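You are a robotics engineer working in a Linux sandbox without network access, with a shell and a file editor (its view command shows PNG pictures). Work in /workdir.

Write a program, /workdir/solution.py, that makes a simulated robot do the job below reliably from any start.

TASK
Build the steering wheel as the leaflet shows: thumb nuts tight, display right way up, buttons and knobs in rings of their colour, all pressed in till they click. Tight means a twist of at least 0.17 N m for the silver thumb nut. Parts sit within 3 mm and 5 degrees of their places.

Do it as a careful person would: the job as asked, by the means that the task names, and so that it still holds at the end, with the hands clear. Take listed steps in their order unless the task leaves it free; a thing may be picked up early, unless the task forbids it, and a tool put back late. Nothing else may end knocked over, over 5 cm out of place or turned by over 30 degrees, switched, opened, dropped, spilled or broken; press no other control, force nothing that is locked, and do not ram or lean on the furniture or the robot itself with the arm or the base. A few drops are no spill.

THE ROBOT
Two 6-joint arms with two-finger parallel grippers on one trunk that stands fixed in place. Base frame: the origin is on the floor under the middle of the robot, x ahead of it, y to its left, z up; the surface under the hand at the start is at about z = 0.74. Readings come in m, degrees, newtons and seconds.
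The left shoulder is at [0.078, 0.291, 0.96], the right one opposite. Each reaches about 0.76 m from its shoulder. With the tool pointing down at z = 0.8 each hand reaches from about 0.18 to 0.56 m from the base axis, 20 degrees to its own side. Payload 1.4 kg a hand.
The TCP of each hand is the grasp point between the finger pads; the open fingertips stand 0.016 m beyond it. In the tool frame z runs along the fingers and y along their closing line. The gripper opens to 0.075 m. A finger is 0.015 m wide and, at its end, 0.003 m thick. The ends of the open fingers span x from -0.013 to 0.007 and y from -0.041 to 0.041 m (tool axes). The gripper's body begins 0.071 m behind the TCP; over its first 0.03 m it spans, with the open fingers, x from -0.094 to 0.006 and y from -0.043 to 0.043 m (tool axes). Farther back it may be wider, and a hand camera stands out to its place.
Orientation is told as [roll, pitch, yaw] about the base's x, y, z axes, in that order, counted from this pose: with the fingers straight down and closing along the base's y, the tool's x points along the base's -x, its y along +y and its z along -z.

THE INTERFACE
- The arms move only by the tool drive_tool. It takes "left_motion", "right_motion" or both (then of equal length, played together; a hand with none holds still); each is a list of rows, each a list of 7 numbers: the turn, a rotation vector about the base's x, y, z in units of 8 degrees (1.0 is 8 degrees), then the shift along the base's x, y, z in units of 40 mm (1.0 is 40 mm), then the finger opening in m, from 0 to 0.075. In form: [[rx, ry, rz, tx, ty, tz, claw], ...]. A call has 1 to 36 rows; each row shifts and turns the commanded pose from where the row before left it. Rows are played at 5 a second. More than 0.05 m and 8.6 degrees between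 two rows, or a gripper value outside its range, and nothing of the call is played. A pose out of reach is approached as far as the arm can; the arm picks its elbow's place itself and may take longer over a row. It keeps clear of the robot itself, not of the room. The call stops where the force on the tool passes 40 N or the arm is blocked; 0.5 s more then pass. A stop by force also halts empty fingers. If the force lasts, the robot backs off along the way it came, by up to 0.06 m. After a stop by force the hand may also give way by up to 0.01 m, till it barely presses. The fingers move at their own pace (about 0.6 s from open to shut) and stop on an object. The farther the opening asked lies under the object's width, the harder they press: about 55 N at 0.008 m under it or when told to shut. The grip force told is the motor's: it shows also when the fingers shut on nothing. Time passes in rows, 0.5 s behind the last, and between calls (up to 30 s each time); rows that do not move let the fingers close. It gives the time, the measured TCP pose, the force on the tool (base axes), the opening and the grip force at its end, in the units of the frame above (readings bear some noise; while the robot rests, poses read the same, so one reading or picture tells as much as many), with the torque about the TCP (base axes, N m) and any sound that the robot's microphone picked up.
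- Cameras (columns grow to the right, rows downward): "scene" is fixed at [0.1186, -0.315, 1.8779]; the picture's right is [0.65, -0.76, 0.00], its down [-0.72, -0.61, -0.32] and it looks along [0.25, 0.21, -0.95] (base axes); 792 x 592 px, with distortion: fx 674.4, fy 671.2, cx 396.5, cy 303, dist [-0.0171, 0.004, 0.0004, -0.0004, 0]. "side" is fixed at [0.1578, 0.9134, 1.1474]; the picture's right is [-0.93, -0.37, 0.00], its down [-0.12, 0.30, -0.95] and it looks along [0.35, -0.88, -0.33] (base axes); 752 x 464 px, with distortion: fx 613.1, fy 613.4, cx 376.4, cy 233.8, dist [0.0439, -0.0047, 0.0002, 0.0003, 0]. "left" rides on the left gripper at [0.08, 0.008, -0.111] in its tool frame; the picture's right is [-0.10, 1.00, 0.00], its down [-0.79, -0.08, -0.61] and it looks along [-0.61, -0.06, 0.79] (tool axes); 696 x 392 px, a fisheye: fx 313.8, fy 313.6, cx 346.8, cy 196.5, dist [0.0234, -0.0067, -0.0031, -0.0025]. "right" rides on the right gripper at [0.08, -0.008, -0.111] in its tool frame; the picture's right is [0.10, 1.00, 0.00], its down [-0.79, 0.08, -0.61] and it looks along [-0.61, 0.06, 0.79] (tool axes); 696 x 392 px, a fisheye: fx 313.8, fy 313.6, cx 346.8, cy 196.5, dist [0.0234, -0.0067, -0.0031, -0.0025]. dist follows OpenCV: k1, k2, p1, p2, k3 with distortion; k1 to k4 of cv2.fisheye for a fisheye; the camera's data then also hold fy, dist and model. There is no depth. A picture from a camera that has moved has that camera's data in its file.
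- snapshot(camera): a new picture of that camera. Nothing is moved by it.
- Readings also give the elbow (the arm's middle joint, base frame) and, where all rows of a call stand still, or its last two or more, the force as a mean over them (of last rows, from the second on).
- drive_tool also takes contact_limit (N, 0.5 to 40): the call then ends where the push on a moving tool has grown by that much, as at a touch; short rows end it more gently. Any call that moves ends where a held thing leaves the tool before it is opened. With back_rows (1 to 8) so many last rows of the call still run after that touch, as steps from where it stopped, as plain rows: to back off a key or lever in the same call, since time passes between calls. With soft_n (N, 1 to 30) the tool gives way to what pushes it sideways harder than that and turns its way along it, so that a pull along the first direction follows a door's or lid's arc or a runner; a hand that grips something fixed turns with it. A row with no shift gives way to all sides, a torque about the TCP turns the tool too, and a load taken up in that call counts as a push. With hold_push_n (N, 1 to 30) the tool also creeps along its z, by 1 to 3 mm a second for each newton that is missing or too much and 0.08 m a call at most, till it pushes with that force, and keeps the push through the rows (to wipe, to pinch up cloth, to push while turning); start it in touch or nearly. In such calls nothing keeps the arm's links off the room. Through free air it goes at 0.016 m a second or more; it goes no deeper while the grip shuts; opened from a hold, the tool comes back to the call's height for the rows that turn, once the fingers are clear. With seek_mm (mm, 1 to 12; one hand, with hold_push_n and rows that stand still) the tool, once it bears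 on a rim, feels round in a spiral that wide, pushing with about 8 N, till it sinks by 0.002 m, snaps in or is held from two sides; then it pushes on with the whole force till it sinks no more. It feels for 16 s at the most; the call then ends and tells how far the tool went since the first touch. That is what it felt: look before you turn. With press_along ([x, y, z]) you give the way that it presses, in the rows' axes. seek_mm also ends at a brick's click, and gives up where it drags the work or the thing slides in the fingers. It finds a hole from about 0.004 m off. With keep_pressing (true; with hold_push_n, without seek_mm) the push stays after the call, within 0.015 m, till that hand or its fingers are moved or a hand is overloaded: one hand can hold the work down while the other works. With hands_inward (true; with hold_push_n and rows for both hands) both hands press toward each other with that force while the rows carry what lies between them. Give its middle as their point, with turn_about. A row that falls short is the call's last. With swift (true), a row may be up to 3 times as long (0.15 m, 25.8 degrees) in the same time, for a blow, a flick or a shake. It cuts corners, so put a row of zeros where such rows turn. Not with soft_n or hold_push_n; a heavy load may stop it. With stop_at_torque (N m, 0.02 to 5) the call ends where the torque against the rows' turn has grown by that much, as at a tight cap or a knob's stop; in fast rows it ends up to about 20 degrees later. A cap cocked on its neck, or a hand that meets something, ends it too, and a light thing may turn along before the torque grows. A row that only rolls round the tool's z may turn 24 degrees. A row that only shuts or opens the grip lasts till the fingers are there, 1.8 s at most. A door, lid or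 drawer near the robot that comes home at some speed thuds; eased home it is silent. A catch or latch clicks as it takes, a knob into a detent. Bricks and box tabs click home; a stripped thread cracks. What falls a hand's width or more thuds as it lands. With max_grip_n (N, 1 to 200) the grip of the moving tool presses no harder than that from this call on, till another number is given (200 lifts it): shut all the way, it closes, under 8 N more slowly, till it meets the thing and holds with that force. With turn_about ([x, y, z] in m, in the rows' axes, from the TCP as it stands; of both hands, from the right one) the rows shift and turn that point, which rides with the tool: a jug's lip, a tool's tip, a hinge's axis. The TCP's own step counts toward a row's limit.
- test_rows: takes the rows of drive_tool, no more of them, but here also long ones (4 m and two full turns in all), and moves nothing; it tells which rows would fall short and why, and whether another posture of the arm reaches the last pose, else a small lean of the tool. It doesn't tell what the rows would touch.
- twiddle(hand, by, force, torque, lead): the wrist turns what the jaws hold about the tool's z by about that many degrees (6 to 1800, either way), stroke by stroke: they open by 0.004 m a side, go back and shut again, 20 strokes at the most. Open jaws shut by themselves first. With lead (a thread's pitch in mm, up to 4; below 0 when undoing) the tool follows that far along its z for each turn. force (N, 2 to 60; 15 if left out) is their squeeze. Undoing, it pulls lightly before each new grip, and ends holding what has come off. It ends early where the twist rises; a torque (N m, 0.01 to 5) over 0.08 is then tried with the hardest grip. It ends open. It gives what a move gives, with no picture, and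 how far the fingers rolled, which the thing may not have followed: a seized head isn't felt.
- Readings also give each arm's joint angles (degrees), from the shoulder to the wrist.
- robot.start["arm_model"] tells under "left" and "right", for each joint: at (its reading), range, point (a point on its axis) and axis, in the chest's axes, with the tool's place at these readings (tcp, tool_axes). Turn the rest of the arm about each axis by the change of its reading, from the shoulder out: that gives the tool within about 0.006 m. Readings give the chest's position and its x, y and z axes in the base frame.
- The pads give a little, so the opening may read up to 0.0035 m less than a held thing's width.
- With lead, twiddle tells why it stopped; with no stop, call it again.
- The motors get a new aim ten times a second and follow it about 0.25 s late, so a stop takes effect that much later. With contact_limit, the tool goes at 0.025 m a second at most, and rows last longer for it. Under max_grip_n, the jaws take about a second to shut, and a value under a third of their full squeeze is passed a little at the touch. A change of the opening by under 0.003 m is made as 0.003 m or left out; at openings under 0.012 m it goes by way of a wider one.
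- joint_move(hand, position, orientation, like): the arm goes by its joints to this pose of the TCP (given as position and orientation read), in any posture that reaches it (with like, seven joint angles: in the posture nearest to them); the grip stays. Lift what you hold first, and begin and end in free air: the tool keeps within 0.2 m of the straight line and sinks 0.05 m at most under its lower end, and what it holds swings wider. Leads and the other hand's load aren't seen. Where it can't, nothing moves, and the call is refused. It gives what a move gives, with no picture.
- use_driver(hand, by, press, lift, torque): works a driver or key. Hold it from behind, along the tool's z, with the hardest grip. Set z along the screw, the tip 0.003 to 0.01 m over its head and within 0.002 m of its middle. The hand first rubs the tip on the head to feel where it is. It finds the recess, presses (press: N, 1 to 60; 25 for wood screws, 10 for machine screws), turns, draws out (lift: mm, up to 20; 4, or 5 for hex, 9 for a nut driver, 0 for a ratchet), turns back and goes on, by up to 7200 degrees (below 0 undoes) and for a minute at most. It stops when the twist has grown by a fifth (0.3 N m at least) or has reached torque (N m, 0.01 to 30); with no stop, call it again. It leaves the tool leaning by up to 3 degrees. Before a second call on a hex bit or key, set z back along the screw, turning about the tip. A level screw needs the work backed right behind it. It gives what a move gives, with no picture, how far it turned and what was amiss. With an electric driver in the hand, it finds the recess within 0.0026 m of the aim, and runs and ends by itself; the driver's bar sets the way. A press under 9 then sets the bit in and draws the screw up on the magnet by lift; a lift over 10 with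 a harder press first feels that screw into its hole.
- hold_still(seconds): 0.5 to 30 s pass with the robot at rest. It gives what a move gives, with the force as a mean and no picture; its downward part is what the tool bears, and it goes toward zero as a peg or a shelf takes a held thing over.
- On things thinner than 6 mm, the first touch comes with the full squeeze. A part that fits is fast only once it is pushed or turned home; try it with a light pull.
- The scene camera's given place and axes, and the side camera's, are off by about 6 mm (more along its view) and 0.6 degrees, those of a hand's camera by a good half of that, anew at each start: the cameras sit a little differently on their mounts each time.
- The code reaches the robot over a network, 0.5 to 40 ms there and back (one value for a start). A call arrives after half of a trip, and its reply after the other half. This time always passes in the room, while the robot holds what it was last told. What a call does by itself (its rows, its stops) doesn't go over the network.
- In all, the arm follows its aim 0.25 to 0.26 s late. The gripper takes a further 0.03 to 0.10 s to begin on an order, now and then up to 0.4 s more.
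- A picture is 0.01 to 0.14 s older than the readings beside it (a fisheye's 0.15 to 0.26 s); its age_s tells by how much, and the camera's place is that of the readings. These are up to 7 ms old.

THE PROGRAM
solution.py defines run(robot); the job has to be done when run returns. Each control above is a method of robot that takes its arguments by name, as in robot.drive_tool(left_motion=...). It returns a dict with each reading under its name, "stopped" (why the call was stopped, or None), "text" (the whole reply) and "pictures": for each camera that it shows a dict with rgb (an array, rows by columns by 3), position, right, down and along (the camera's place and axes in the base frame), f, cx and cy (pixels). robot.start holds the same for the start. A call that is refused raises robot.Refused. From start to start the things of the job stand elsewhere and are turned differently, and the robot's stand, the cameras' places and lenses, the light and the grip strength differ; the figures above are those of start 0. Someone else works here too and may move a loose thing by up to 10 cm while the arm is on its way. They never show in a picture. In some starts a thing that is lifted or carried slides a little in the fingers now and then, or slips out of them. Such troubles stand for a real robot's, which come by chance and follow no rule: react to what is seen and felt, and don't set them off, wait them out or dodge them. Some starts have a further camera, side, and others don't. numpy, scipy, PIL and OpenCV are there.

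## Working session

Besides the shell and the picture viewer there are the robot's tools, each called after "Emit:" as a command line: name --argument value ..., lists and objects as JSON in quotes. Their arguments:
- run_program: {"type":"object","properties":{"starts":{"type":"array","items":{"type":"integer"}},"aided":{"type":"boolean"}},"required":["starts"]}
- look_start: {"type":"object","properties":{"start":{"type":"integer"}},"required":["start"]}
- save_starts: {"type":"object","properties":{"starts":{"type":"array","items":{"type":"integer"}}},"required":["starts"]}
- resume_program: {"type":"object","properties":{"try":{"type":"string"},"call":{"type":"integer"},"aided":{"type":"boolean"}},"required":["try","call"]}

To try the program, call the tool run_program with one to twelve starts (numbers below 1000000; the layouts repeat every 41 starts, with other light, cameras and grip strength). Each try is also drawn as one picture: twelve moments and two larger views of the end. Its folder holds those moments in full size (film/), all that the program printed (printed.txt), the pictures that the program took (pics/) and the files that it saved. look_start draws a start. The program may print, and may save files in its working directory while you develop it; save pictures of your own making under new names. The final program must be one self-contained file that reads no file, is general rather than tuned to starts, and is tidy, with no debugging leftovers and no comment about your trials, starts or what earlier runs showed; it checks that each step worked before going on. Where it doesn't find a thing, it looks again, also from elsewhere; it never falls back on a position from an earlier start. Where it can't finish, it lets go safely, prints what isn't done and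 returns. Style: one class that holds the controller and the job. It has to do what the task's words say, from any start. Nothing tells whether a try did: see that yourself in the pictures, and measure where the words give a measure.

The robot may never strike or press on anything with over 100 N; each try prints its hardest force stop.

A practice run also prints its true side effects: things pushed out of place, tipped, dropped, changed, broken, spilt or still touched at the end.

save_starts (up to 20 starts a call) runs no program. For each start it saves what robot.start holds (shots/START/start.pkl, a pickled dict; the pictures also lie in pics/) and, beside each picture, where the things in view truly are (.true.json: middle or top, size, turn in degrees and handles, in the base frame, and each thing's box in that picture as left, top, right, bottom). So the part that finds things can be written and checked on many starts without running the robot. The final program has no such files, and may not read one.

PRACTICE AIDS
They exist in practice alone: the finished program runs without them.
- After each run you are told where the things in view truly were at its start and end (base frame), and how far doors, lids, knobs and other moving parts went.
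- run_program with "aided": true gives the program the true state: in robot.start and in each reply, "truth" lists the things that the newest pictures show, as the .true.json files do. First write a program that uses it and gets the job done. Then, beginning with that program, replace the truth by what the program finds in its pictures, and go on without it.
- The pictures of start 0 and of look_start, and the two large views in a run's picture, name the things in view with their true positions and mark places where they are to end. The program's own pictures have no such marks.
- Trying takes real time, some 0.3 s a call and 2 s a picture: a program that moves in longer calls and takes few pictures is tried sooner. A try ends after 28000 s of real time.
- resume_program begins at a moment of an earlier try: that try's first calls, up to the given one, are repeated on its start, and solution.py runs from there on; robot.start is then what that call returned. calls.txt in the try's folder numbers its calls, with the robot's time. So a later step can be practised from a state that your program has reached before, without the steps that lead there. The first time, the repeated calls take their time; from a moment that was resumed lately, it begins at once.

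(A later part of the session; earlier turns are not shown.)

```bash
cd /workdir && dev/M 021 44 912 914 926 1124 cols=2 w=700 2>&1 | tail -1; dev/L 021 44 1118 1140 140 | grep " d \|TROU\|plan\|===="
```

```text
AttributeError: 'NoneType' object has no attribute 'shape'
[1118] ==== display t2292
[1118] plan -> right cost 0.40 tool [610 -490 768 -77 40 0] rel pitch 40 w44.0 seat
[1119] d r n18 t2296 F [0.6 -0.2 0.3] tz -0.03 w74.8 g0 
[1121] d r n16 t2300 F [-3.5 0.4 0.1] tz 0.03 w74.8 g0 
[1122] plan -> right cost 0.48 tool [614 -491 768 -77 40 0] rel pitch 40 w44.0 seat
[1123] d r n6 t2302 F [-2.5 1.8 5.1] tz 0.09 w56.8 g0 
[1124] TROUBLE in approach the display does not show under the fingers
[1125] d r n6 t2305 F [-3. -0.3 -1.4] tz -0.02 w56.8 g0 row 5: the force on the tool passed its limit at 40 N (the readings are from after t
[1125] ==== display t2305
[1125] plan -> right cost 0.88 tool [614 -491 768 -77 40 0] rel pitch 40 w44.0 seat
[1126] d r n19 t2309 F [-1.7 2.2 -1.1] tz -0.03 w74.8 g0 
[1128] d r n16 t2313 F [-0.2 -0.6 0.4] tz 0.05 w74.8 g0 
[1129] plan -> right cost 2.63 tool [621 -499 766 -102 0 20] rel pitch 3 w45.6 ROUGH 5 -3
[1130] d r n10 t2317 F [-2.7 1.6 0.1] tz 0.02 w54.7 g0 
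[1132] d r n8 t2319 {'contact_limit': 15} F [-4. 2.1 0.1] tz 0.01 w54.7 g0 
[1134] d r n6 t2321 {'contact_limit': 15} F [-2.6 0.9 0.2] tz 0.03 w54.7 g0 
[1135] d r n6 t2323 {'contact_limit': 8} F [-2.1 1. 0.1] tz 0.0 w54.7 g0 
[1136] d r n1 t2324 F [-0.1 -0. 2.] tz -0.02 w43.5 g51 
[1137] d r n6 t2326 F [-2.7 1.6 -1.] tz 0.0 w43.5 g51 
[1138] plan_load -> sqTrue w43.5 seat
[1139] d r n33 t2328 F [-3.3 0.4 -0.3] tz 0.04 w43.5 g51 row 7: the force on the tool passed its limit at 40 N (the readings are from after 
[1139] TROUBLE in travel the arm was stopped on its way
[1140] d r n6 t2330 F [-35.1 13.3 -12.9] tz 0.0 w43.5 g51 
[1140] plan_load -> sqTrue w43.5 place [292 -576 748 120 0] tool [292 -578 768 -58 0 -1]
```

```bash
cd /workdir && dev/M 021 44 912 914 1122 1124 cols=2 w=700 2>&1 | tail -1; python - <<'E'
import cv2,glob
for f in sorted(glob.glob('/workdir/runs/021_start44/film/*'))[:20]: print(f.split('/')[-1],end=' ')
E
```

```text
00_0s.png 01_55s.png 02_137s.png 03_232s.png 04_369s.png 05_704s.png 06_868s.png 07_1200s.png 08_1480s.png 09_1796s.png 10_2450s.png 11_2593s.png 
```

View /workdir/v/a.png

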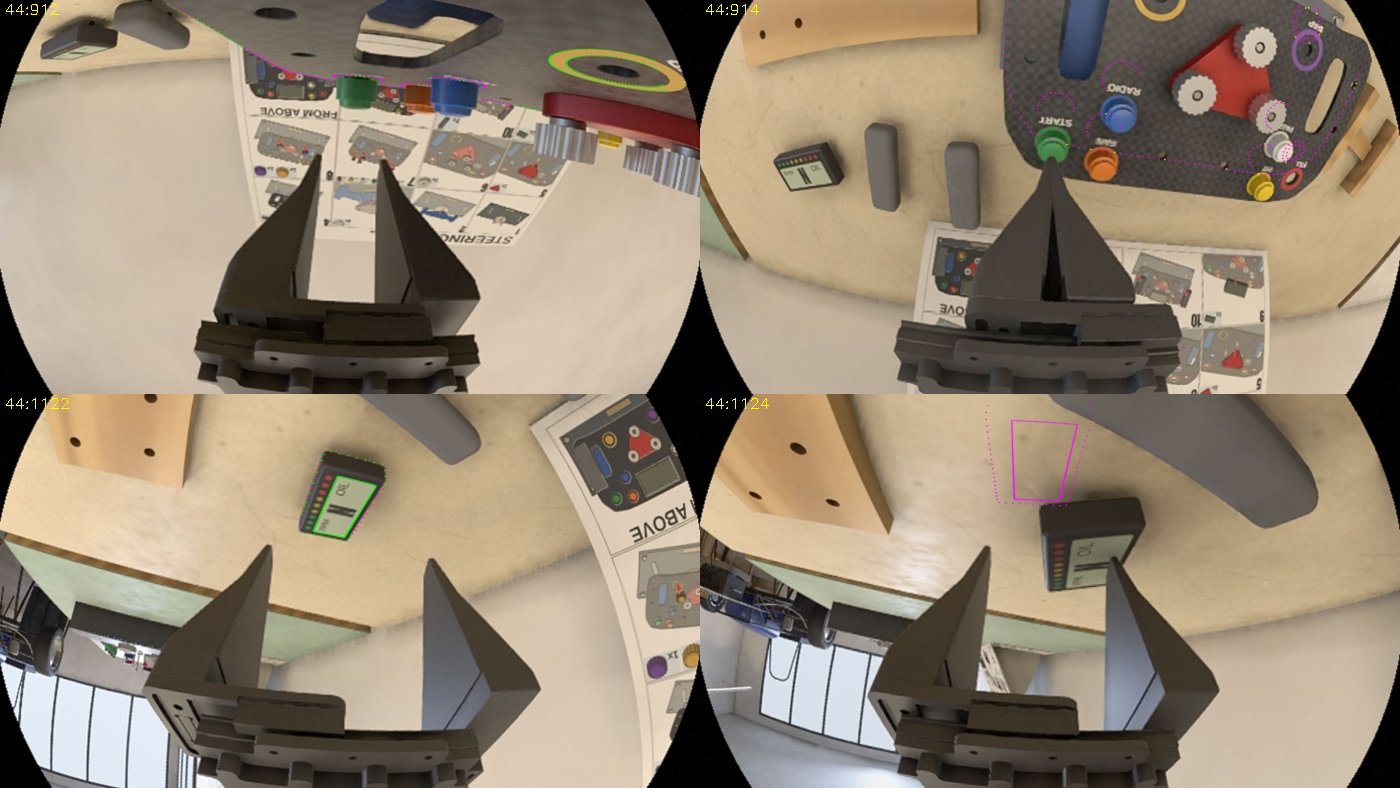

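```bash
cd /workdir && wc -l src/*.py dev/hook.py && cat src/p1_geom.py src/p4_arm.py src/p5_parts.py
```

```text
    77 src/p1_geom.py
    87 src/p2_prims.py
   178 src/p3_vision.py
   147 src/p4_arm.py
   363 src/p5_parts.py
   139 src/p6_find.py
   353 src/p7_core.py
   258 src/p8_job.py
   376 src/p9_steps.py
   130 dev/hook.py
  2108 total
"""Builds the steering wheel of the leaflet with two soft arms and their hand cameras."""
import itertools
import math

import cv2
import numpy as np
from numpy.linalg import inv as inverse
from scipy.spatial import ConvexHull
from scipy.spatial.transform import Rotation

MM = 0.001
UP = np.array([0.0, 0.0, 1.0])
HANDS = ("left", "right")


# ---------------------------------------------------------------- poses

def turn(vector):
    """The rotation matrix of a rotation vector in radians."""
    return cv2.Rodrigues(np.asarray(vector, float).reshape(3, 1))[0]


def turn_of(matrix):
    return Rotation.from_matrix(matrix[:3, :3]).as_rotvec()


def pose(position=(0, 0, 0), matrix=None):
    """A pose, or one for each of many positions."""
    result = np.tile(np.eye(4), np.shape(position)[:-1] + (1, 1))
    result[..., :3, 3] = position
    if matrix is not None:
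        result[..., :3, :3] = matrix
    return result


def shift(x=0.0, y=0.0, z=0.0):
    return pose(np.stack(np.broadcast_arrays(x, y, z), -1))


def spin(axis, degrees):
    """A pose that only turns, about the axis "x", "y" or "z"; or one for each of many angles."""
    (i, j), angles = {"x": (1, 2), "y": (2, 0), "z": (0, 1)}[axis], np.radians(degrees)
    T = np.tile(np.eye(4), angles.shape + (1, 1))
    T[..., i, i], T[..., i, j], T[..., j, i], T[..., j, j] = np.cos(angles), -np.sin(angles), np.sin(angles), np.cos(angles)
    return T


def carry(T, points):
    """Where a pose puts these points; or where each of many poses puts them all."""
    return np.asarray(points, float) @ T[..., :3, :3].swapaxes(-1, -2) + (T[:, None, :3, 3] if T.ndim > 2 else T[:3, 3])


def nudge(T, step):
    """The pose T shifted by step[:3] and turned about its own origin by step[3:]."""
    return pose(T[:3, 3] + step[:3], turn(step[3:]) @ T[:3, :3])


def step_between(A, B):
    """The step that nudges A to B."""
    return np.r_[B[:3, 3] - A[:3, 3], turn_of(B[:3, :3] @ A[:3, :3].T)]


def heading(vector):
    return math.degrees(math.atan2(vector[1], vector[0]))


def wrap(degrees, period=360.0):
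    return (degrees + period / 2) % period - period / 2


def combinations(*ranges):
    """All combinations of these values, as one array for each range."""
    return np.array(list(itertools.product(*ranges)), float).T


def unit(v):
    return v / (np.linalg.norm(v, axis=-1, keepdims=True) + 1e-12)


# ---------------------------------------------------------------- the arms

TOOL_DOWN = np.diag([-1.0, 1.0, -1.0, 1.0])
UPPER_ARM, FOREARM, FOREARM_BEND = 0.264, math.hypot(0.245, 0.06), math.atan2(0.06, 0.245)
LINKS = ((shift(), "z"), (shift(0.02), "y"), (shift(z=UPPER_ARM), "y"), (shift(0.245, 0, 0.06), "y"), (shift(0.074), "z"), (shift(), "x"))
WRIST_TO_TOOL = pose((0.1663, 0, -0.044), [[0, 0, 1], [0, 1, 0], [-1, 0, 0]])
LOWEST_ANGLES = np.radians([-100, -80, -70, -84, -80, -114])
HIGHEST_ANGLES = np.radians([100, 110, 62, 84, 80, 114])
PAD = np.array([0.0, 0.0, 9 * MM])
FINGER_TIPS = np.array([(x, y, 17) for x in (7.5, -7) for y in (3, -3)]) * MM
WIDE_OPEN, SPARE = 0.075, 0.013


def side_of(hand):
    return 1.0 if hand == "left" else -1.0


def other(hand):
    return HANDS[hand == "left"]


def shoulder_of(hand):
    return np.array([0.06, 0.3 * side_of(hand), 0.96])


def tool_pose(position, yaw, pitch, roll=0.0):
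    """A tool that points down; with a positive pitch its fingers lean away from its camera, and roll tilts their closing line."""
    return pose(position) @ spin("z", yaw) @ spin("x", roll) @ spin("y", -pitch) @ TOOL_DOWN


def arm_pose(hand, angles):
    """The tool's pose at these joint angles, and a point and the direction of each joint's axis."""
    T, axes = pose(shoulder_of(hand)), []
    for (link, axis), angle in zip(LINKS, np.degrees(angles).T):
        T = T @ link @ spin(axis, angle)
        axes.append((T[..., :3, 3], T[..., :3, "xyz".index(axis)]))
    return T @ WRIST_TO_TOOL, axes


def arm_angles(hand, poses):
    """The joint angles for one tool pose or many; beyond its reach the arm is stretched."""
    wrist = poses @ inverse(WRIST_TO_TOOL)
    x, y, z = np.moveaxis(wrist[..., :3, 3] - shoulder_of(hand), -1, 0)
    swing = np.arctan2(y, x)
    cos, sin = np.cos(swing)[..., None], np.sin(swing)[..., None]
    out = cos * wrist[..., 0, :3] + sin * wrist[..., 1, :3]
    across = cos * wrist[..., 1, :3] - sin * wrist[..., 0, :3]
    up = wrist[..., 2, :3]
    lean, dip = np.arcsin(np.clip(across[..., 0], -1, 1)), np.arctan2(-up[..., 0], out[..., 0])
    roll = np.arctan2(-across[..., 2], across[..., 1])
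    far, high = np.hypot(x, y) - 0.02 - 0.074 * np.cos(dip), z + 0.074 * np.sin(dip)
    bend = np.arccos(np.clip((far ** 2 + high ** 2 - UPPER_ARM ** 2 - FOREARM ** 2) / (2 * UPPER_ARM * FOREARM), -1, 1))
    lift = np.arctan2(far, high) - np.arctan2(FOREARM * np.sin(bend), UPPER_ARM + FOREARM * np.cos(bend))
    elbow = bend + FOREARM_BEND - math.pi / 2
    return np.stack([swing, lift, elbow, dip - lift - elbow, lean, roll], -1)


def joint_room(angles):
    """Degrees to the nearest limit of a joint."""
    return np.degrees(np.minimum(angles - LOWEST_ANGLES, HIGHEST_ANGLES - angles).min(-1))


def told_tool(reply, hand):
    matrix = Rotation.from_euler("xyz", reply[hand + "_orientation"], degrees=True).as_matrix()
    return pose(reply[hand + "_position"], matrix) @ TOOL_DOWN


def finger_edges(opening):
    """The outlines of the fingers as their own camera sees them."""
    outline = np.array([(7, 22.1, -48), (7, 18, -38), (7, 11.2, -22), (7, 6.7, -10), (7, 4.65, 3), (7, 2.8, 13), (7, 1.2, 14.7),
                        (4.5, 0, 15.5), (-5.8, 0, 13), (-17.4, 0.1, 0), (-36.1, 1.4, -20)]) * MM + (0, opening / 2, 0)
    return [{"kind": "mark", "points": points, "contrast": (-0.7, -0.7, 0), "spacing": 0.008}
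            for points in (outline, outline[::-1] * (1, -1, 1))]


def gripper_solids(opening):
    finger = np.array([(7, 0, 16), (-4, 0, 16), (7, 2.5, 16), (-4, 2.5, 16), (7, 0, -62), (7, 28, -62), (-75, 0, -62), (-75, 26, -62)])
    finger = finger + (0, opening / 2 / MM, 0)
    return [solid(finger), solid(finger * (1, -1, 1)), prism(rectangle(-94, 12, -70, 70), -90, -56)]


def link_solids(axes):
    """The upper arm, the forearm and the wrist, from the joints' axes."""
    joints = [axes[index][0] / MM for index in (1, 2, 3, 4)]
    return [solid(np.concatenate([ball(50, 0)[::3] / MM + end for end in ends])) for ends in zip(joints, joints[1:])]


def gripper_points(opening):
    """Points on the fingers, and points on the gripper's body, its camera and the wrist."""
    half = opening / 2 / MM
    sections = ((17, -7, 3), (8, -11, 4), (0, -17, 5), (-10, -26, 7), (-22, -38, 11), (-38, -58, 18), (-55, -90, 28))
    fingers = [(x, side * (half + y), z) for z, back, thick in sections for side in (1, -1)
               for x, y in ((7.5, 0), (7.5, thick), ((7 + back) / 2, thick), (back, 0), (back, thick / 2))]
    body = [(x, y, z) for x in (-94, -40, 12) for y in (-45, -15, 15, 45) for z in (-62, -88)] + [(-94, 0, -105), (-115, 0, -165)]
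    body += [(x, y, z) for x, y in circle(-44, 0, 32, 8) for z in (-115, -155, -200)]
    body += [(x, y, z) for x in (70, 103) for y in (-22, 0, 22) for z in (-104, -137)] + [(15, 0, -120), (45, 0, -120)]
    return np.array(fingers) * MM, np.array(body) * MM


def opening_for(poses, widths, spare=SPARE):
    """How far to open for these holds; less at a slant, where the lower finger needs the room."""
    return np.minimum(widths + spare * (1 - 0.8 * abs(poses[..., 2, 1])), WIDE_OPEN)


def touching(leans):
    """These leans of the tool, shifted so that its shut fingers touch the origin from above."""
    tips = carry(leans, FINGER_TIPS)
    weights = np.exp(-tips[..., 2:] / MM)
    return pose(-(tips * weights).sum(1) / weights.sum(1)) @ leans


def box_around(points, yaw=0.0, faces=()):
    """The planes of an eight-sided column up to the top of these points, cut by further faces."""
    angles = np.radians(yaw + 45 * np.arange(8))
    normals = np.array([*np.stack([np.cos(angles), np.sin(angles), np.zeros(8)], 1), UP, *faces])
    return {"planes": np.column_stack([normals, -(points @ normals.T).max(0)]), "middle": points.mean(0),
            "size": np.linalg.norm(points - points.mean(0), axis=1).max()}


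def clearance(poses, points, boxes, enough=0.05):
    """For each of many poses, how far these points that ride on it stay off the boxes."""
    gaps = np.full(len(poses), enough)
    extent = np.linalg.norm(points, axis=1).max()
    for box in boxes:
        near = np.linalg.norm(poses[:, :3, 3] - box["middle"], axis=1) < box["size"] + extent + enough
        planes = (box["planes"] @ poses[near]).astype(np.float32)
        heights = planes[..., :3] @ points.T.astype(np.float32) + planes[..., 3:]
        gaps[near] = np.minimum(gaps[near], heights.max(1).min(1))
    return gaps


def gap_to_spikes(poses, opening, spikes):
    """For each of many tool poses, how far the fingers' roots, the gripper's body and its camera stay off these points."""
    points, roots = carry(inverse(poses), spikes)[:, :, None] / MM, opening / 2 / MM + 18
    low, high = np.array([[(-60, -roots, -62), (5, roots, -42)], [(-94, -45, -88), (12, 45, -62)], [(-74, -30, -200), (-14, 30, -88)],
                          [(-14, -10, -128), (70, 10, -112)], [(70, -22, -137), (103, 22, -104)]]).swapaxes(0, 1)
    return np.maximum(low - points, points - high).max(3).min((1, 2)) * MM


def lowest(poses, points):
    return (poses[:, 2, :3] @ points.T).min(1) + poses[:, 2, 3]


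ROBOT_BOXES = [box_around(at_height(rectangle(-0.2, 0.16, -0.45, 0.45), 0.862)), box_around(at_height(circle(0, 0, 0.06), 1.6))]
ROBOT_BOXES += [box_around(at_height(circle(*shoulder_of(hand)[:2], 0.075), 1.03)) for hand in HANDS]


# ---------------------------------------------------------------- the things of the job
# The jig's frame has its origin on the table under the hub, x to the right and y away from the robot.
# A part's frame has its origin on the face that comes to rest, with z up.

TABLE = 0.74
STUDS = ((27, 10), (-27, 10), (0, -26))
STUD_TIP = 82
DARK = np.array([-0.7, -0.7, -0.7])
SILVER = ((0.8, 0.8, 1.2), (-7, 0, 7))
WOOD = (5, 0, -5)
RINGS = {"white": (-62, 36), "blue": (62, 36), "yellow": (-65, 72), "orange": (65, 72), "red": (-98, 62),
         "green": (98, 62), "purple": (-54, -36), "gold": (54, -36)}
KNOBS = ("purple", "gold")
BUTTONS = tuple(colour for colour in RINGS if colour not in KNOBS)
CLICKING = ("button", "knob", "display", "grip")
RING_CONTRAST = {"red": (2, 0, 0), "yellow": (0.9, 0.9, 0), "white": (0.5, 0.5, 0.5), "green": (0, 2, 0),
                 "orange": (1.4, 0, 0), "blue": (0, 0, 2), "purple": (1, 0, 1.5), "gold": (0.9, 0.9, 0)}
CAP_CONTRAST = {"red": (2, -2, 0), "yellow": (0.7, 0.7, -1.4), "white": SILVER, "green": (-2, 2, 0),
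                "orange": (1.3, 0, -1.3), "blue": (-1, 0, 1), "purple": (0, -1.5, 1.5), "gold": (0.7, 0.7, -1.4)}
ANY_TURN = tuple(range(0, 360, 15))


def holes(centres, radius, z, contrast=(-1, -1, -1)):
    return [mark(circle(x, y, radius), z, contrast, 0.005) for x, y in centres]


def box_outline(half_x, half_y, radius):
    return rounded(rectangle(radius - half_x, half_x - radius, radius - half_y, half_y - radius), radius)


def turned_body(profile, contrast):
    """A convex body of revolution from pairs of radius and height."""
    return solid(np.concatenate([at_height(circle(0, 0, radius), z) for radius, z in profile]), contrast, 0.005)


def lying(height, axis="y", tilt=0.0, odds=1.0):
    """A way to rest on a level top, and how readily it is believed."""
    return shift(z=height * MM) @ spin(axis, tilt), odds


def pinches(outline, yaws, most_slant):
    """Where two fingers can pinch a convex outline: middle, yaw, width, and the friction angle that it takes."""
    points, tangents = along_loop(at_height(outline, 0), 0.5)
    found = []
    for yaw in yaws:
        frame = spin("z", yaw)[:2, :2]
        flat, normals = points[:, :2] @ frame, np.cross(tangents, UP)[:, :2] @ frame
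        middle = (flat[:, 0].min() + flat[:, 0].max()) / 2
        for along in middle + np.arange(-42, 43, 2.0):
            covered = np.flatnonzero(abs(flat[:, 0] - along) < 5)
            if not flat[:, 0].min() + 7 < along < flat[:, 0].max() - 7:
                continue
            nearness = 0.03 * abs(flat[covered, 0] - along)
            first, second = covered[np.argmax(flat[covered, 1] - nearness)], covered[np.argmin(flat[covered, 1] + nearness)]
            line = unit(flat[first] - flat[second])
            slant = math.degrees(math.acos(np.clip(min(line @ normals[first], -line @ normals[second]), -1, 1)))
            width = flat[first, 1] - flat[second, 1]
            if slant <= most_slant and width < 65:
                found.append((frame @ (along, (flat[first, 1] + flat[second, 1]) / 2), yaw, width, slant))
    return found


def holds(places, lows, pitches=np.arange(-28, 57, 4)):
    """Tool poses for these pinches at all pitches, with the fingers' lowest point at each of the heights; the first is the best."""
    index, low, pitch = combinations(range(len(places)), lows, pitches)
    x, y, yaw, width, slant = np.array([(*middle, *more) for middle, *more in places])[index.astype(int)].T
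    leans = tool_pose((0, 0, 0), yaw, pitch) @ pose(-PAD)
    return {"poses": shift(x * MM, y * MM, low * MM - lowest(leans, FINGER_TIPS)) @ leans, "widths": width * MM,
            "fault": slant / 50 + np.hypot(x, y) / 400 + (pitch - 8) ** 2 / 4000 + (low != lows[0]), "lying": np.zeros(len(x), bool)}


def some(ways, chosen):
    return {key: column[chosen] for key, column in ways.items()}


def overhang(ways):
    """How far the fingertips of these holds reach under the part's lower face."""
    return np.maximum(abs(ways["poses"][:, 2, 1]) * ways["widths"] / 2 - lowest(ways["poses"], FINGER_TIPS), 0.0)


def one_way(T, width):
    return {"poses": T[None], "widths": np.array([width])}


def outline_holds(outline, low, yaws):
    """For each yaw, the pinches that take the least friction, near the middle and towards both ends."""
    best = {}
    for place in pinches(outline, yaws, 36):
        key = place[1], round(place[0][0] / 24)
        cost = place[3] + 0.1 * abs(place[0][0] - 24 * key[1])
        if key not in best or cost < best[key][0]:
            best[key] = cost, place
    return holds([place for _, place in best.values()], [low])


def round_holds(radius, height, low):
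    """Ways to hold a round part that stands, and one that lies with its x downward; the steepest of these can seat it."""
    yaw, pitch = np.array([(0, pitch) for pitch in range(54, 111, 4)] + [(180, -pitch) for pitch in range(46, 103, 4)]).T
    leans, steep = tool_pose((0, 0, 0), yaw, pitch), (0 < pitch) & (pitch < 78)
< truncated lines 338-355 >
...t * cos) * MM) @ touching(tool_pose((0, 0, 0), yaw, pitch))
    return {"poses": spin("z", skew * np.sign(poses[:, 0, 2])) @ poses, "widths": (far - near + skew / 8) * MM,
            "fault": 0.2 + (roll / 25) ** 2 + (pitch - 8) ** 2 / 8000 + skew / 100, "lying": np.zeros(len(roll), bool)}


def joined(*tables):
    return {key: np.concatenate([ways[key] for ways in tables]) for key in tables[0]}


def skin_of(item):
    """Points all over a small part; a long one is taken without its pins."""
    if is_round(item):
        corners = corners_of(item["shape"])
        return np.linspace(corners, corners * (1, 1, 0) + item["core"], 4).reshape(-1, 3)
    corners = item["shape"][0]["points"]
    section = corners[ConvexHull(corners[:, 1:]).vertices] * (0, 1, 1)
    section = np.concatenate([section, along_loop(section, 3 * MM)[0]])
    return np.linspace(*(section + (sign * (corners[:, 0].max() - 3 * MM), 0, 0) for sign in (1, -1)), 45).reshape(-1, 3)


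def rough_holds(item, T, floor):
    """Pinches on a part at T from any side and at a slant, as deep as the floor lets them go."""
    long, skin = not is_round(item), skin_of(item)
    yaw, pitch, roll, outward = combinations(range(0, 360, 6 if long else 12), (-32, -16, 0, 16, 30, 38, 44, 49), range(-40, 41, 4), range(1 + long))
    poses = inverse(T) @ tool_pose(carry(T, item["core"]), yaw, pitch, roll) @ pose(-PAD)
    along, _, up = np.degrees(np.arcsin(np.minimum(abs(poses[:, :3, 1]), 1.0))).T
    poses[:, 0, 3] -= outward * np.sign(poses[:, 0, 2]) * np.maximum(skin[:, 0].max() - (10 + 0.5 * along) * MM, 0.0)
    slant = (along / 45) ** 2 + (up / item["slant"]) ** 2 if long else np.minimum(up, 90 - up) / 90
    fault = slant + (pitch - 8) ** 2 / 4000 + roll ** 2 / 1500 + 0.2 * outward
    fit = np.maximum(*(joint_room(arm_angles(hand, T @ poses @ shift(z=-0.02))) for hand in HANDS)) > -4
    if long:
        fit &= (along < (31 if floor > TABLE else 54)) & (up < item["slant"])
    best = np.flatnonzero(fit)[np.argsort(fault[fit])[:3000]]
    poses, fault, leans = poses[best], fault[best], T @ poses[best]
    x, y, z = np.moveaxis(carry(inverse(poses), skin).astype(np.float32), -1, 0)
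    lifts = unit(leans[:, 2, :3] * (1, 0, 1))
    across = (unit(poses[:, :3, 1] * (not long, 1, 1)) @ skin.T).astype(np.float32)

    def reaches(values, rise):
        """The extremes of these values among the points that the fingers cover when they have risen by so much."""
        u, w = x - (rise * lifts[:, 0])[:, None], 17 * MM - z + (rise * lifts[:, 2])[:, None]
        covered = (w > 0) & (u < 7.5 * MM) & (u > -7 * MM - 0.62 * w)
        return np.array([np.where(covered, sign * values, -1.0).max(1) for sign in (1, -1)])

    rise = 0.0
    for _ in range(2):
        sides = reaches(y, rise - 1 * MM)
        widths, middles = sides.sum(0), (sides[0] - sides[1]) / 2
        tips = lowest(leans @ shift(y=middles), FINGER_TIPS) - abs(leans[:, 2, 1]) * opening_for(leans, widths) / 2
        rise = np.maximum(floor - 0.5 * MM - tips, 0.0) / np.linalg.norm(leans[:, 2, :3:2], axis=1)
    missed = [(np.array([across.max(1), -across.min(1)]) - reaches(across, rise + margin * MM)).max(0) / MM for margin in (3.5, 6.5)]
    ways = {"poses": poses @ pose(rise[:, None] * lifts) @ shift(y=middles), "widths": widths, "fault": fault + 0.15 * np.minimum(missed[1], 4)}
    return some(ways, (widths < WIDE_OPEN - 0.007) & (missed[0] < 1.5))


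def thing(name, shape, paint, around, rests, turns=(0,), **more):
    """A thing's edges, its colours, points just off it, its ways to rest and the turns that leave it the same."""
    return {"name": name, "shape": shape, "paint": paint, "halo": around, "turns": turns,
            "rests": [T for T, _ in rests], "odds": [odds for _, odds in rests], "proud": 0.0, "lay": [0], **more}


def jig():
    base, hub, label = rectangle(-139.8, 139.8, -85.1, 39.5), circle(0, 0, 37, 48), rectangle(-30.3, 30.3, -82.9, -69.4)
    shape = [wall(base, 0, 7, (-2.2, 0, 1.2)), mark(label, 7, (1.6, 0.4, -0.6)), mark(hub, 40, SILVER),
             prism(base, 0, 6.8), prism(circle(0, 0, 36.5), 34, 39.8), prism(circle(0, 0, 27), 7, 34)]
    shape += [prism(circle(x, -52.4, 6), 7, 58, ((1.5, 1, 0), (-5, 0, 6))) for x in (-105.4, 105.4)]
    shape += [prism(circle(x, y, 3, 8), 40, STUD_TIP) for x, y in STUDS]
    shape += [prism(circle(x, y, 6.5, 8), 7, 10) for x in (-128, 128) for y in (-74, 28)]
    paint = [patch(base, 7, "grey", 1, 4, [circle(0, 0, 50), label]), patch(hub, 40, "white", 0.6)]
    spikes = np.array([(x, y, STUD_TIP) for x, y in STUDS] + [(x, -52.4, 58) for x in (-105.4, 105.4)]) * MM
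    return thing("jig", shape, paint, halo(base, 3, (6, 12, 20)), [lying(0)], top=(base, 7, "grey"), spikes=spikes)


def board(name, half_x, half_y, height, radius, centres, sockets, covered=()):
    """A wooden board with holes that parts stand in."""
    outline = rectangle(-half_x, half_x, -half_y, half_y)
    shape = [prism(outline, 0, height, WOOD, 0.02)] + holes(centres, radius, height)
    return thing(name, shape, [patch(outline, height, "wood", 1, 3, covered)], halo(outline, height / 2, (7, 13, 22)),
                 [lying(0)], top=(outline, height, "wood"),
                 sockets=[(kind, shift(x * MM, y * MM, height * MM) @ spin("z", yaw)) for kind, x, y, yaw in sockets])


def rack():
    centres = [(x, 0) for x in range(-120, 121, 48)]
    return board("rack", 140, 20, 18, 6.3, centres, [("button", x, y, 0) for x, y in centres])


def tray():
    centres = [(-95, 20), (-95, -20), (-37, 20), (-37, -20), (35, 32), (85, 32), (30, -32), (90, -32)]
    sockets = [("grip", -95, 0, 90), ("grip", -37, 0, 90), ("display", 60, 32, 0), ("knob", 30, -32, 0), ("knob", 90, -32, 0)]
    return board("tray", 120, 60, 12, 3.8, centres, sockets, [rectangle(15, 105, 5, 60)])


def leaflet():
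    sheet, rest = rectangle(-210, 210, 0, 297), lying(3, "x", 60)
    panels = [rectangle(112, 190, 18, 68), rectangle(20, 85, 28, 68), rectangle(-185, -125, 212, 232), rectangle(125, 178, 216, 238)]
    bench, _, _ = patch(rectangle(-210, 210, -30, 0), 1, "bench")
    paint = [patch(panel, 0, "dark") for panel in panels] + [patch(sheet, 0, "paper", 2, 4, panels)]
    return thing("leaflet", [prism(sheet, -4, 0, SILVER, 0.02)], paint + [(carry(inverse(rest[0]), bench), "bench", 2)],
                 halo(panels[0], 0, 12), [rest], ground="paper")


def paddle_bar():
    outline = mirrored([(8.8, -37.7), (14.3, -35.3), (34.1, -18.6), (39.2, -15.1), (46.6, -12.8), (76, -10), (78.3, -32.8),
                        (80.9, -34.9), (95.3, -30.4), (97.8, -22.8), (97.9, 24.8), (95.4, 32.7), (81.7, 37), (78.4, 36.3),
                        (76.5, 16.5), (37.4, 22)])
    pieces = (rectangle(-98, -77, -34, 36), rectangle(77, 98, -34, 36), rectangle(-77, 77, -11, 19),
              np.array([(-38, -11), (-10, -37), (10, -37), (38, -11)]))
    shape = [wall(outline, 0, 4, (-0.9, 0, 0.9), 0.012)] + holes(STUDS, 3.45, 4, (1.2, 0, -1.2))
    lobes = [((x, y), yaw, 20, 0) for x in (-87.5, 87.5) for y in (-23, 27) for yaw in (90, -90)]
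    return thing("paddle bar", shape + [prism(piece, 0.5, 3.9) for piece in pieces], [patch(outline, 4, "blue")],
                 halo(outline, 2, (4, 8)), [lying(22), lying(0, odds=0.8)], kind="plate", depth=(STUD_TIP - 40) * MM, seat=shift(z=40 * MM),
                 holds=holds(lobes, [-5, 0.7]), lay=[], blocks=rectangle(-60, 60, -40, 40))


def wheel_plate():
    outline = mirrored([(39.4, -61.8), (74.8, -62), (88.6, -63.2), (100.5, -65.7), (110.5, -67.4), (119.8, -63.4), (128, -56.7),
                        (130.3, -44.9), (130.9, -9.3), (130.2, 28.2), (128.1, 52.1), (121.5, 66.7), (112.2, 80.4),
                        (97.2, 85.7), (78.8, 89.1), (39.4, 89.7)])
    shape, paint = [wall(outline, 0, 4, DARK), prism(outline * 0.98, 0.5, 3.9)], [patch(outline, 4, "black", 1, 4)]
    for colour, (x, y) in RINGS.items():
        outer, inner = (14.5, 10.9) if colour in KNOBS else (11.25, 7.4)
        contrast = np.array(RING_CONTRAST[colour])
        shape += [mark(circle(x, y, outer, 32), 4, contrast), mark(circle(x, y, inner, 32), 4, -contrast)]
        paint.append((at_height(circle(x, y, (outer + inner) / 2, 10), 4) * MM, colour, 0.06))
    rims = [((x, -8), yaw, 29.5, 0) for x in (-115, 115) for yaw in (90, -90)]
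    return thing("wheel plate", shape, paint, halo(outline, 2, (5, 10, 18)), [lying(22), lying(0, odds=0.8)], top=(outline, 4, "black"),
                 kind="plate", depth=(STUD_TIP - 58) * MM, seat=shift(z=58 * MM), holds=holds(rims, [-5, 0.7]), lay=[], blocks=rectangle(-60, 60, -40, 40))


def triangle(name, colour, height, seat, low):
    outline = rounded(STUDS, 9.25, 24)
    if colour == "white":
        shape = [mark(outline, height, SILVER, 0.008), prism(outline, 0, height)]
    else:
        shape = [prism(outline, 0, height, (1.2, -1.2, 0), 0.008)]
    yaws = [side + offset for side in (0, 53.1, 126.9, 180, 233.1, 306.9) for offset in (-24, -12, 0, 12, 24)]
    return thing(name, shape + holes(STUDS, 3.35, height), [patch(outline, height, colour, 1, 2, [circle(*stud, 3) for stud in STUDS])],
                 halo(outline, height * 0.7, 6), [lying(0)], top=(outline, height, colour), kind="plate",
                 depth=(STUD_TIP - seat) * MM, seat=shift(z=seat * MM), holds=outline_holds(outline, low, yaws))


def thumb_nut(number):
    outline = circle(0, 0, 11, 24)
    shape = [mark(outline, 12.5, SILVER, 0.005), prism(outline, 0, 12.5)] + holes([(0, 0)], 3.1, 12.5)
    paint = [patch(outline, 12.5, "white", 1, 1.5, [circle(0, 0, 3.5)]), patch(circle(0, 0, 1.6), 12.2, "dark", 0.4, 0)]
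    return thing(f"thumb nut {number + 1}", shape, paint, halo(outline, 8, 7), [lying(0), lying(11, "y", 90, 0.75)], ANY_TURN,
                 kind="nut", depth=11 * MM, proud=6 * MM, seat=shift(*np.r_[STUDS[number], 70] * MM), holds=round_holds(11, 12.5, 2.5),
                 core=6.3 * MM * UP, lay=[0, 1])


def button(colour):
    shape = [turned_body([(9, 0), (9, 9.3), (6, 13.1)], CAP_CONTRAST[colour]),
             turned_body([(4.7, -12.1), (5.55, -11), (5.55, 0)], (-1, -1, 0))]
    return thing(colour + " button", shape, [(ball(6, 6.5), colour, 1), (ball(3.3, -7.5), "dark", 0.5)], ball(17, 6.5),
                 [lying(9, "y", 90), lying(8.6, "y", 73), lying(12.1, odds=0.85), lying(13.1, "y", 180, 0.8)], ANY_TURN,
                 kind="button", depth=12 * MM, proud=1 * MM, seat=shift(*np.r_[RINGS[colour], 62] * MM), holds=round_holds(9, 9.3, 2),
                 core=4.7 * MM * UP, lay=[0, 1])


def knob(colour):
    shape = [turned_body([(11.1, 0), (11.1, 11.3), (8.6, 14)], CAP_CONTRAST[colour]), prism(circle(0, 0, 4, 8), -8, 0)]
    paint = [patch(circle(0, 0, 11), 7, colour)]
    return thing(colour + " knob", shape, paint, ball(20, 7), [lying(8), lying(11.1, "y", 90, 0.75), lying(8.4, "y", 49, 0.75), lying(14, "y", 180, 0.75)], ANY_TURN,
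                 kind="knob", depth=8 * MM, proud=1 * MM, seat=shift(*np.r_[RINGS[colour], 62] * MM), holds=round_holds(11, 11.3, 2.5),
                 core=5.7 * MM * UP, lay=[0, 1])


def display():
    outline, screen = box_outline(41, 21.5, 3), rectangle(-35.3, 35.3, -16.3, 10.9)
    shape = [prism(outline, 0, 15.5, (-0.7, -0.7, 0), 0.025), mark(screen, 15.5, (0, 1, 0), 0.006)]
    paint = [patch(screen, 15.5, "screen"), patch(outline, 15.5, "dark", 1, 1.2, [screen])]
    return thing("display", shape + [prism(circle(x, 0, 3, 8), -8, 0) for x in (-25, 25)], paint, halo(outline, 10, 5),
                 [lying(8), lying(7.3, "x", 23, 0.85), lying(7.3, "x", -23, 0.85)],
                 kind="display", depth=8 * MM, proud=1.5 * MM, seat=shift(0, 62 * MM, 62 * MM),
                 holds=joined(long_holds(44), leaning_holds(44, 16)), core=8 * MM * UP, slant=23)


def grip(side):
    corner = 5.7 * unit(np.array([(1, 0, 0), (0, 1, 0), (0, 0, 1), (1, 1, 1), *itertools.permutations((0.87, 0.5, 0))]))
    body = np.concatenate([(corner + (40.7, 8.3, 3.5)) * signs for signs in itertools.product((1, -1), repeat=3)]) + 9.2 * UP
    shape = [solid(body, ((-3.2, 0, 2.5), (1.2, 1.2, 1.2)), 0.008)] + [prism(circle(x, 0, 2.8, 8), -8, 0) for x in (-20, 20)]
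    outline = box_outline(46, 14, 3)
    return thing(side + " grip", shape, [patch(outline, 9.2, "rubber", 1, 3)], halo(outline, 8, 7),
                 [lying(8), lying(7.6, "x", 42, 0.9), lying(14, "x", 90, 0.85), lying(18.4, "x", 180, 0.7)], (0, 180),
                 kind="grip", depth=8 * MM, proud=1.5 * MM, seat=shift(-116 * MM * side_of(side), -10 * MM, 62 * MM) @ spin("z", 90),
                 holds=long_holds(28), core=9.2 * MM * UP, slant=70, lay=[0, 2])


def make_fixtures():
    return [jig(), rack(), tray(), leaflet()]


def make_parts():
    """The parts in the leaflet's order, each with its seat on the jig and the ways to hold it."""
    plates = [paddle_bar(), triangle("spacer", "white", 14, 44, 3), wheel_plate(), triangle("clamp plate", "red", 8, 62, 1.2)]
    return (plates + [thumb_nut(number) for number in range(3)] + [button(colour) for colour in BUTTONS]
            + [knob(colour) for colour in KNOBS] + [display()] + [grip(side) for side in HANDS])


def corners_of(shape):
    return np.concatenate([feature["points"] for feature in shape])


def middle_of(item):
    return item["paint"][0][0].mean(0)


def is_round(item):
    return item["turns"] is ANY_TURN


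def lies(item, T):
    """Whether a round part is on its side."""
    return is_round(item) & (abs(T[..., 2, 2]) < 0.75)


def alike(item, A, B):
    """Whether two poses of a thing are much the same."""
    agreement = (A[:3, :3] * (B @ spin("z", item["turns"]))[:, :3, :3]).sum(2)
    return (np.linalg.norm(carry(A, middle_of(item)) - carry(B, middle_of(item))) < 0.018
            and ((agreement[:, 0] > 0.8) & (agreement[:, 2] > 0.975)).any())


def squared(item, T, width):
    """A part's pose T in the tool's frame once the fingers have shut to this width; None if that fits none of its holds."""
    ways = item["holds"]
    misfit = abs(ways["widths"] - 1 * MM - width)
    if misfit.min() > 2 * MM:
        return None
    if is_round(item):
        T = T @ spin("z", heading(T[1, :2]) - 90)
        T = T @ spin("z", 180 * (T[2, 0] < 0))
    lines = ways["poses"][:, :3, 1] @ T[:3, :3].T
    apart = np.linalg.norm(carry(T @ ways["poses"], [PAD])[:, 0] - PAD, axis=1)
    best = np.argmin(np.arccos(np.clip(lines[:, 1], -1, 1)) + 10 * apart + 0.25 * (misfit / MM) ** 2)
    axis = np.cross(lines[best], (0, 1, 0))
    T = pose(PAD, turn(unit(axis) * math.atan2(np.linalg.norm(axis), lines[best, 1]))) @ pose(-PAD) @ T
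    return shift(y=-(T @ ways["poses"][best])[1, 3]) @ T


def boxes_of(shape, T):
    """Boxes around the solids of a shape."""
    yaw, faces = heading(T[:3, 1]), [T[:3, 2]] * int(0.1 < T[2, 2] < 0.99)
    return [box_around(carry(T, feature["points"]), yaw, faces) for feature in shape if feature["kind"] == "solid"]
```

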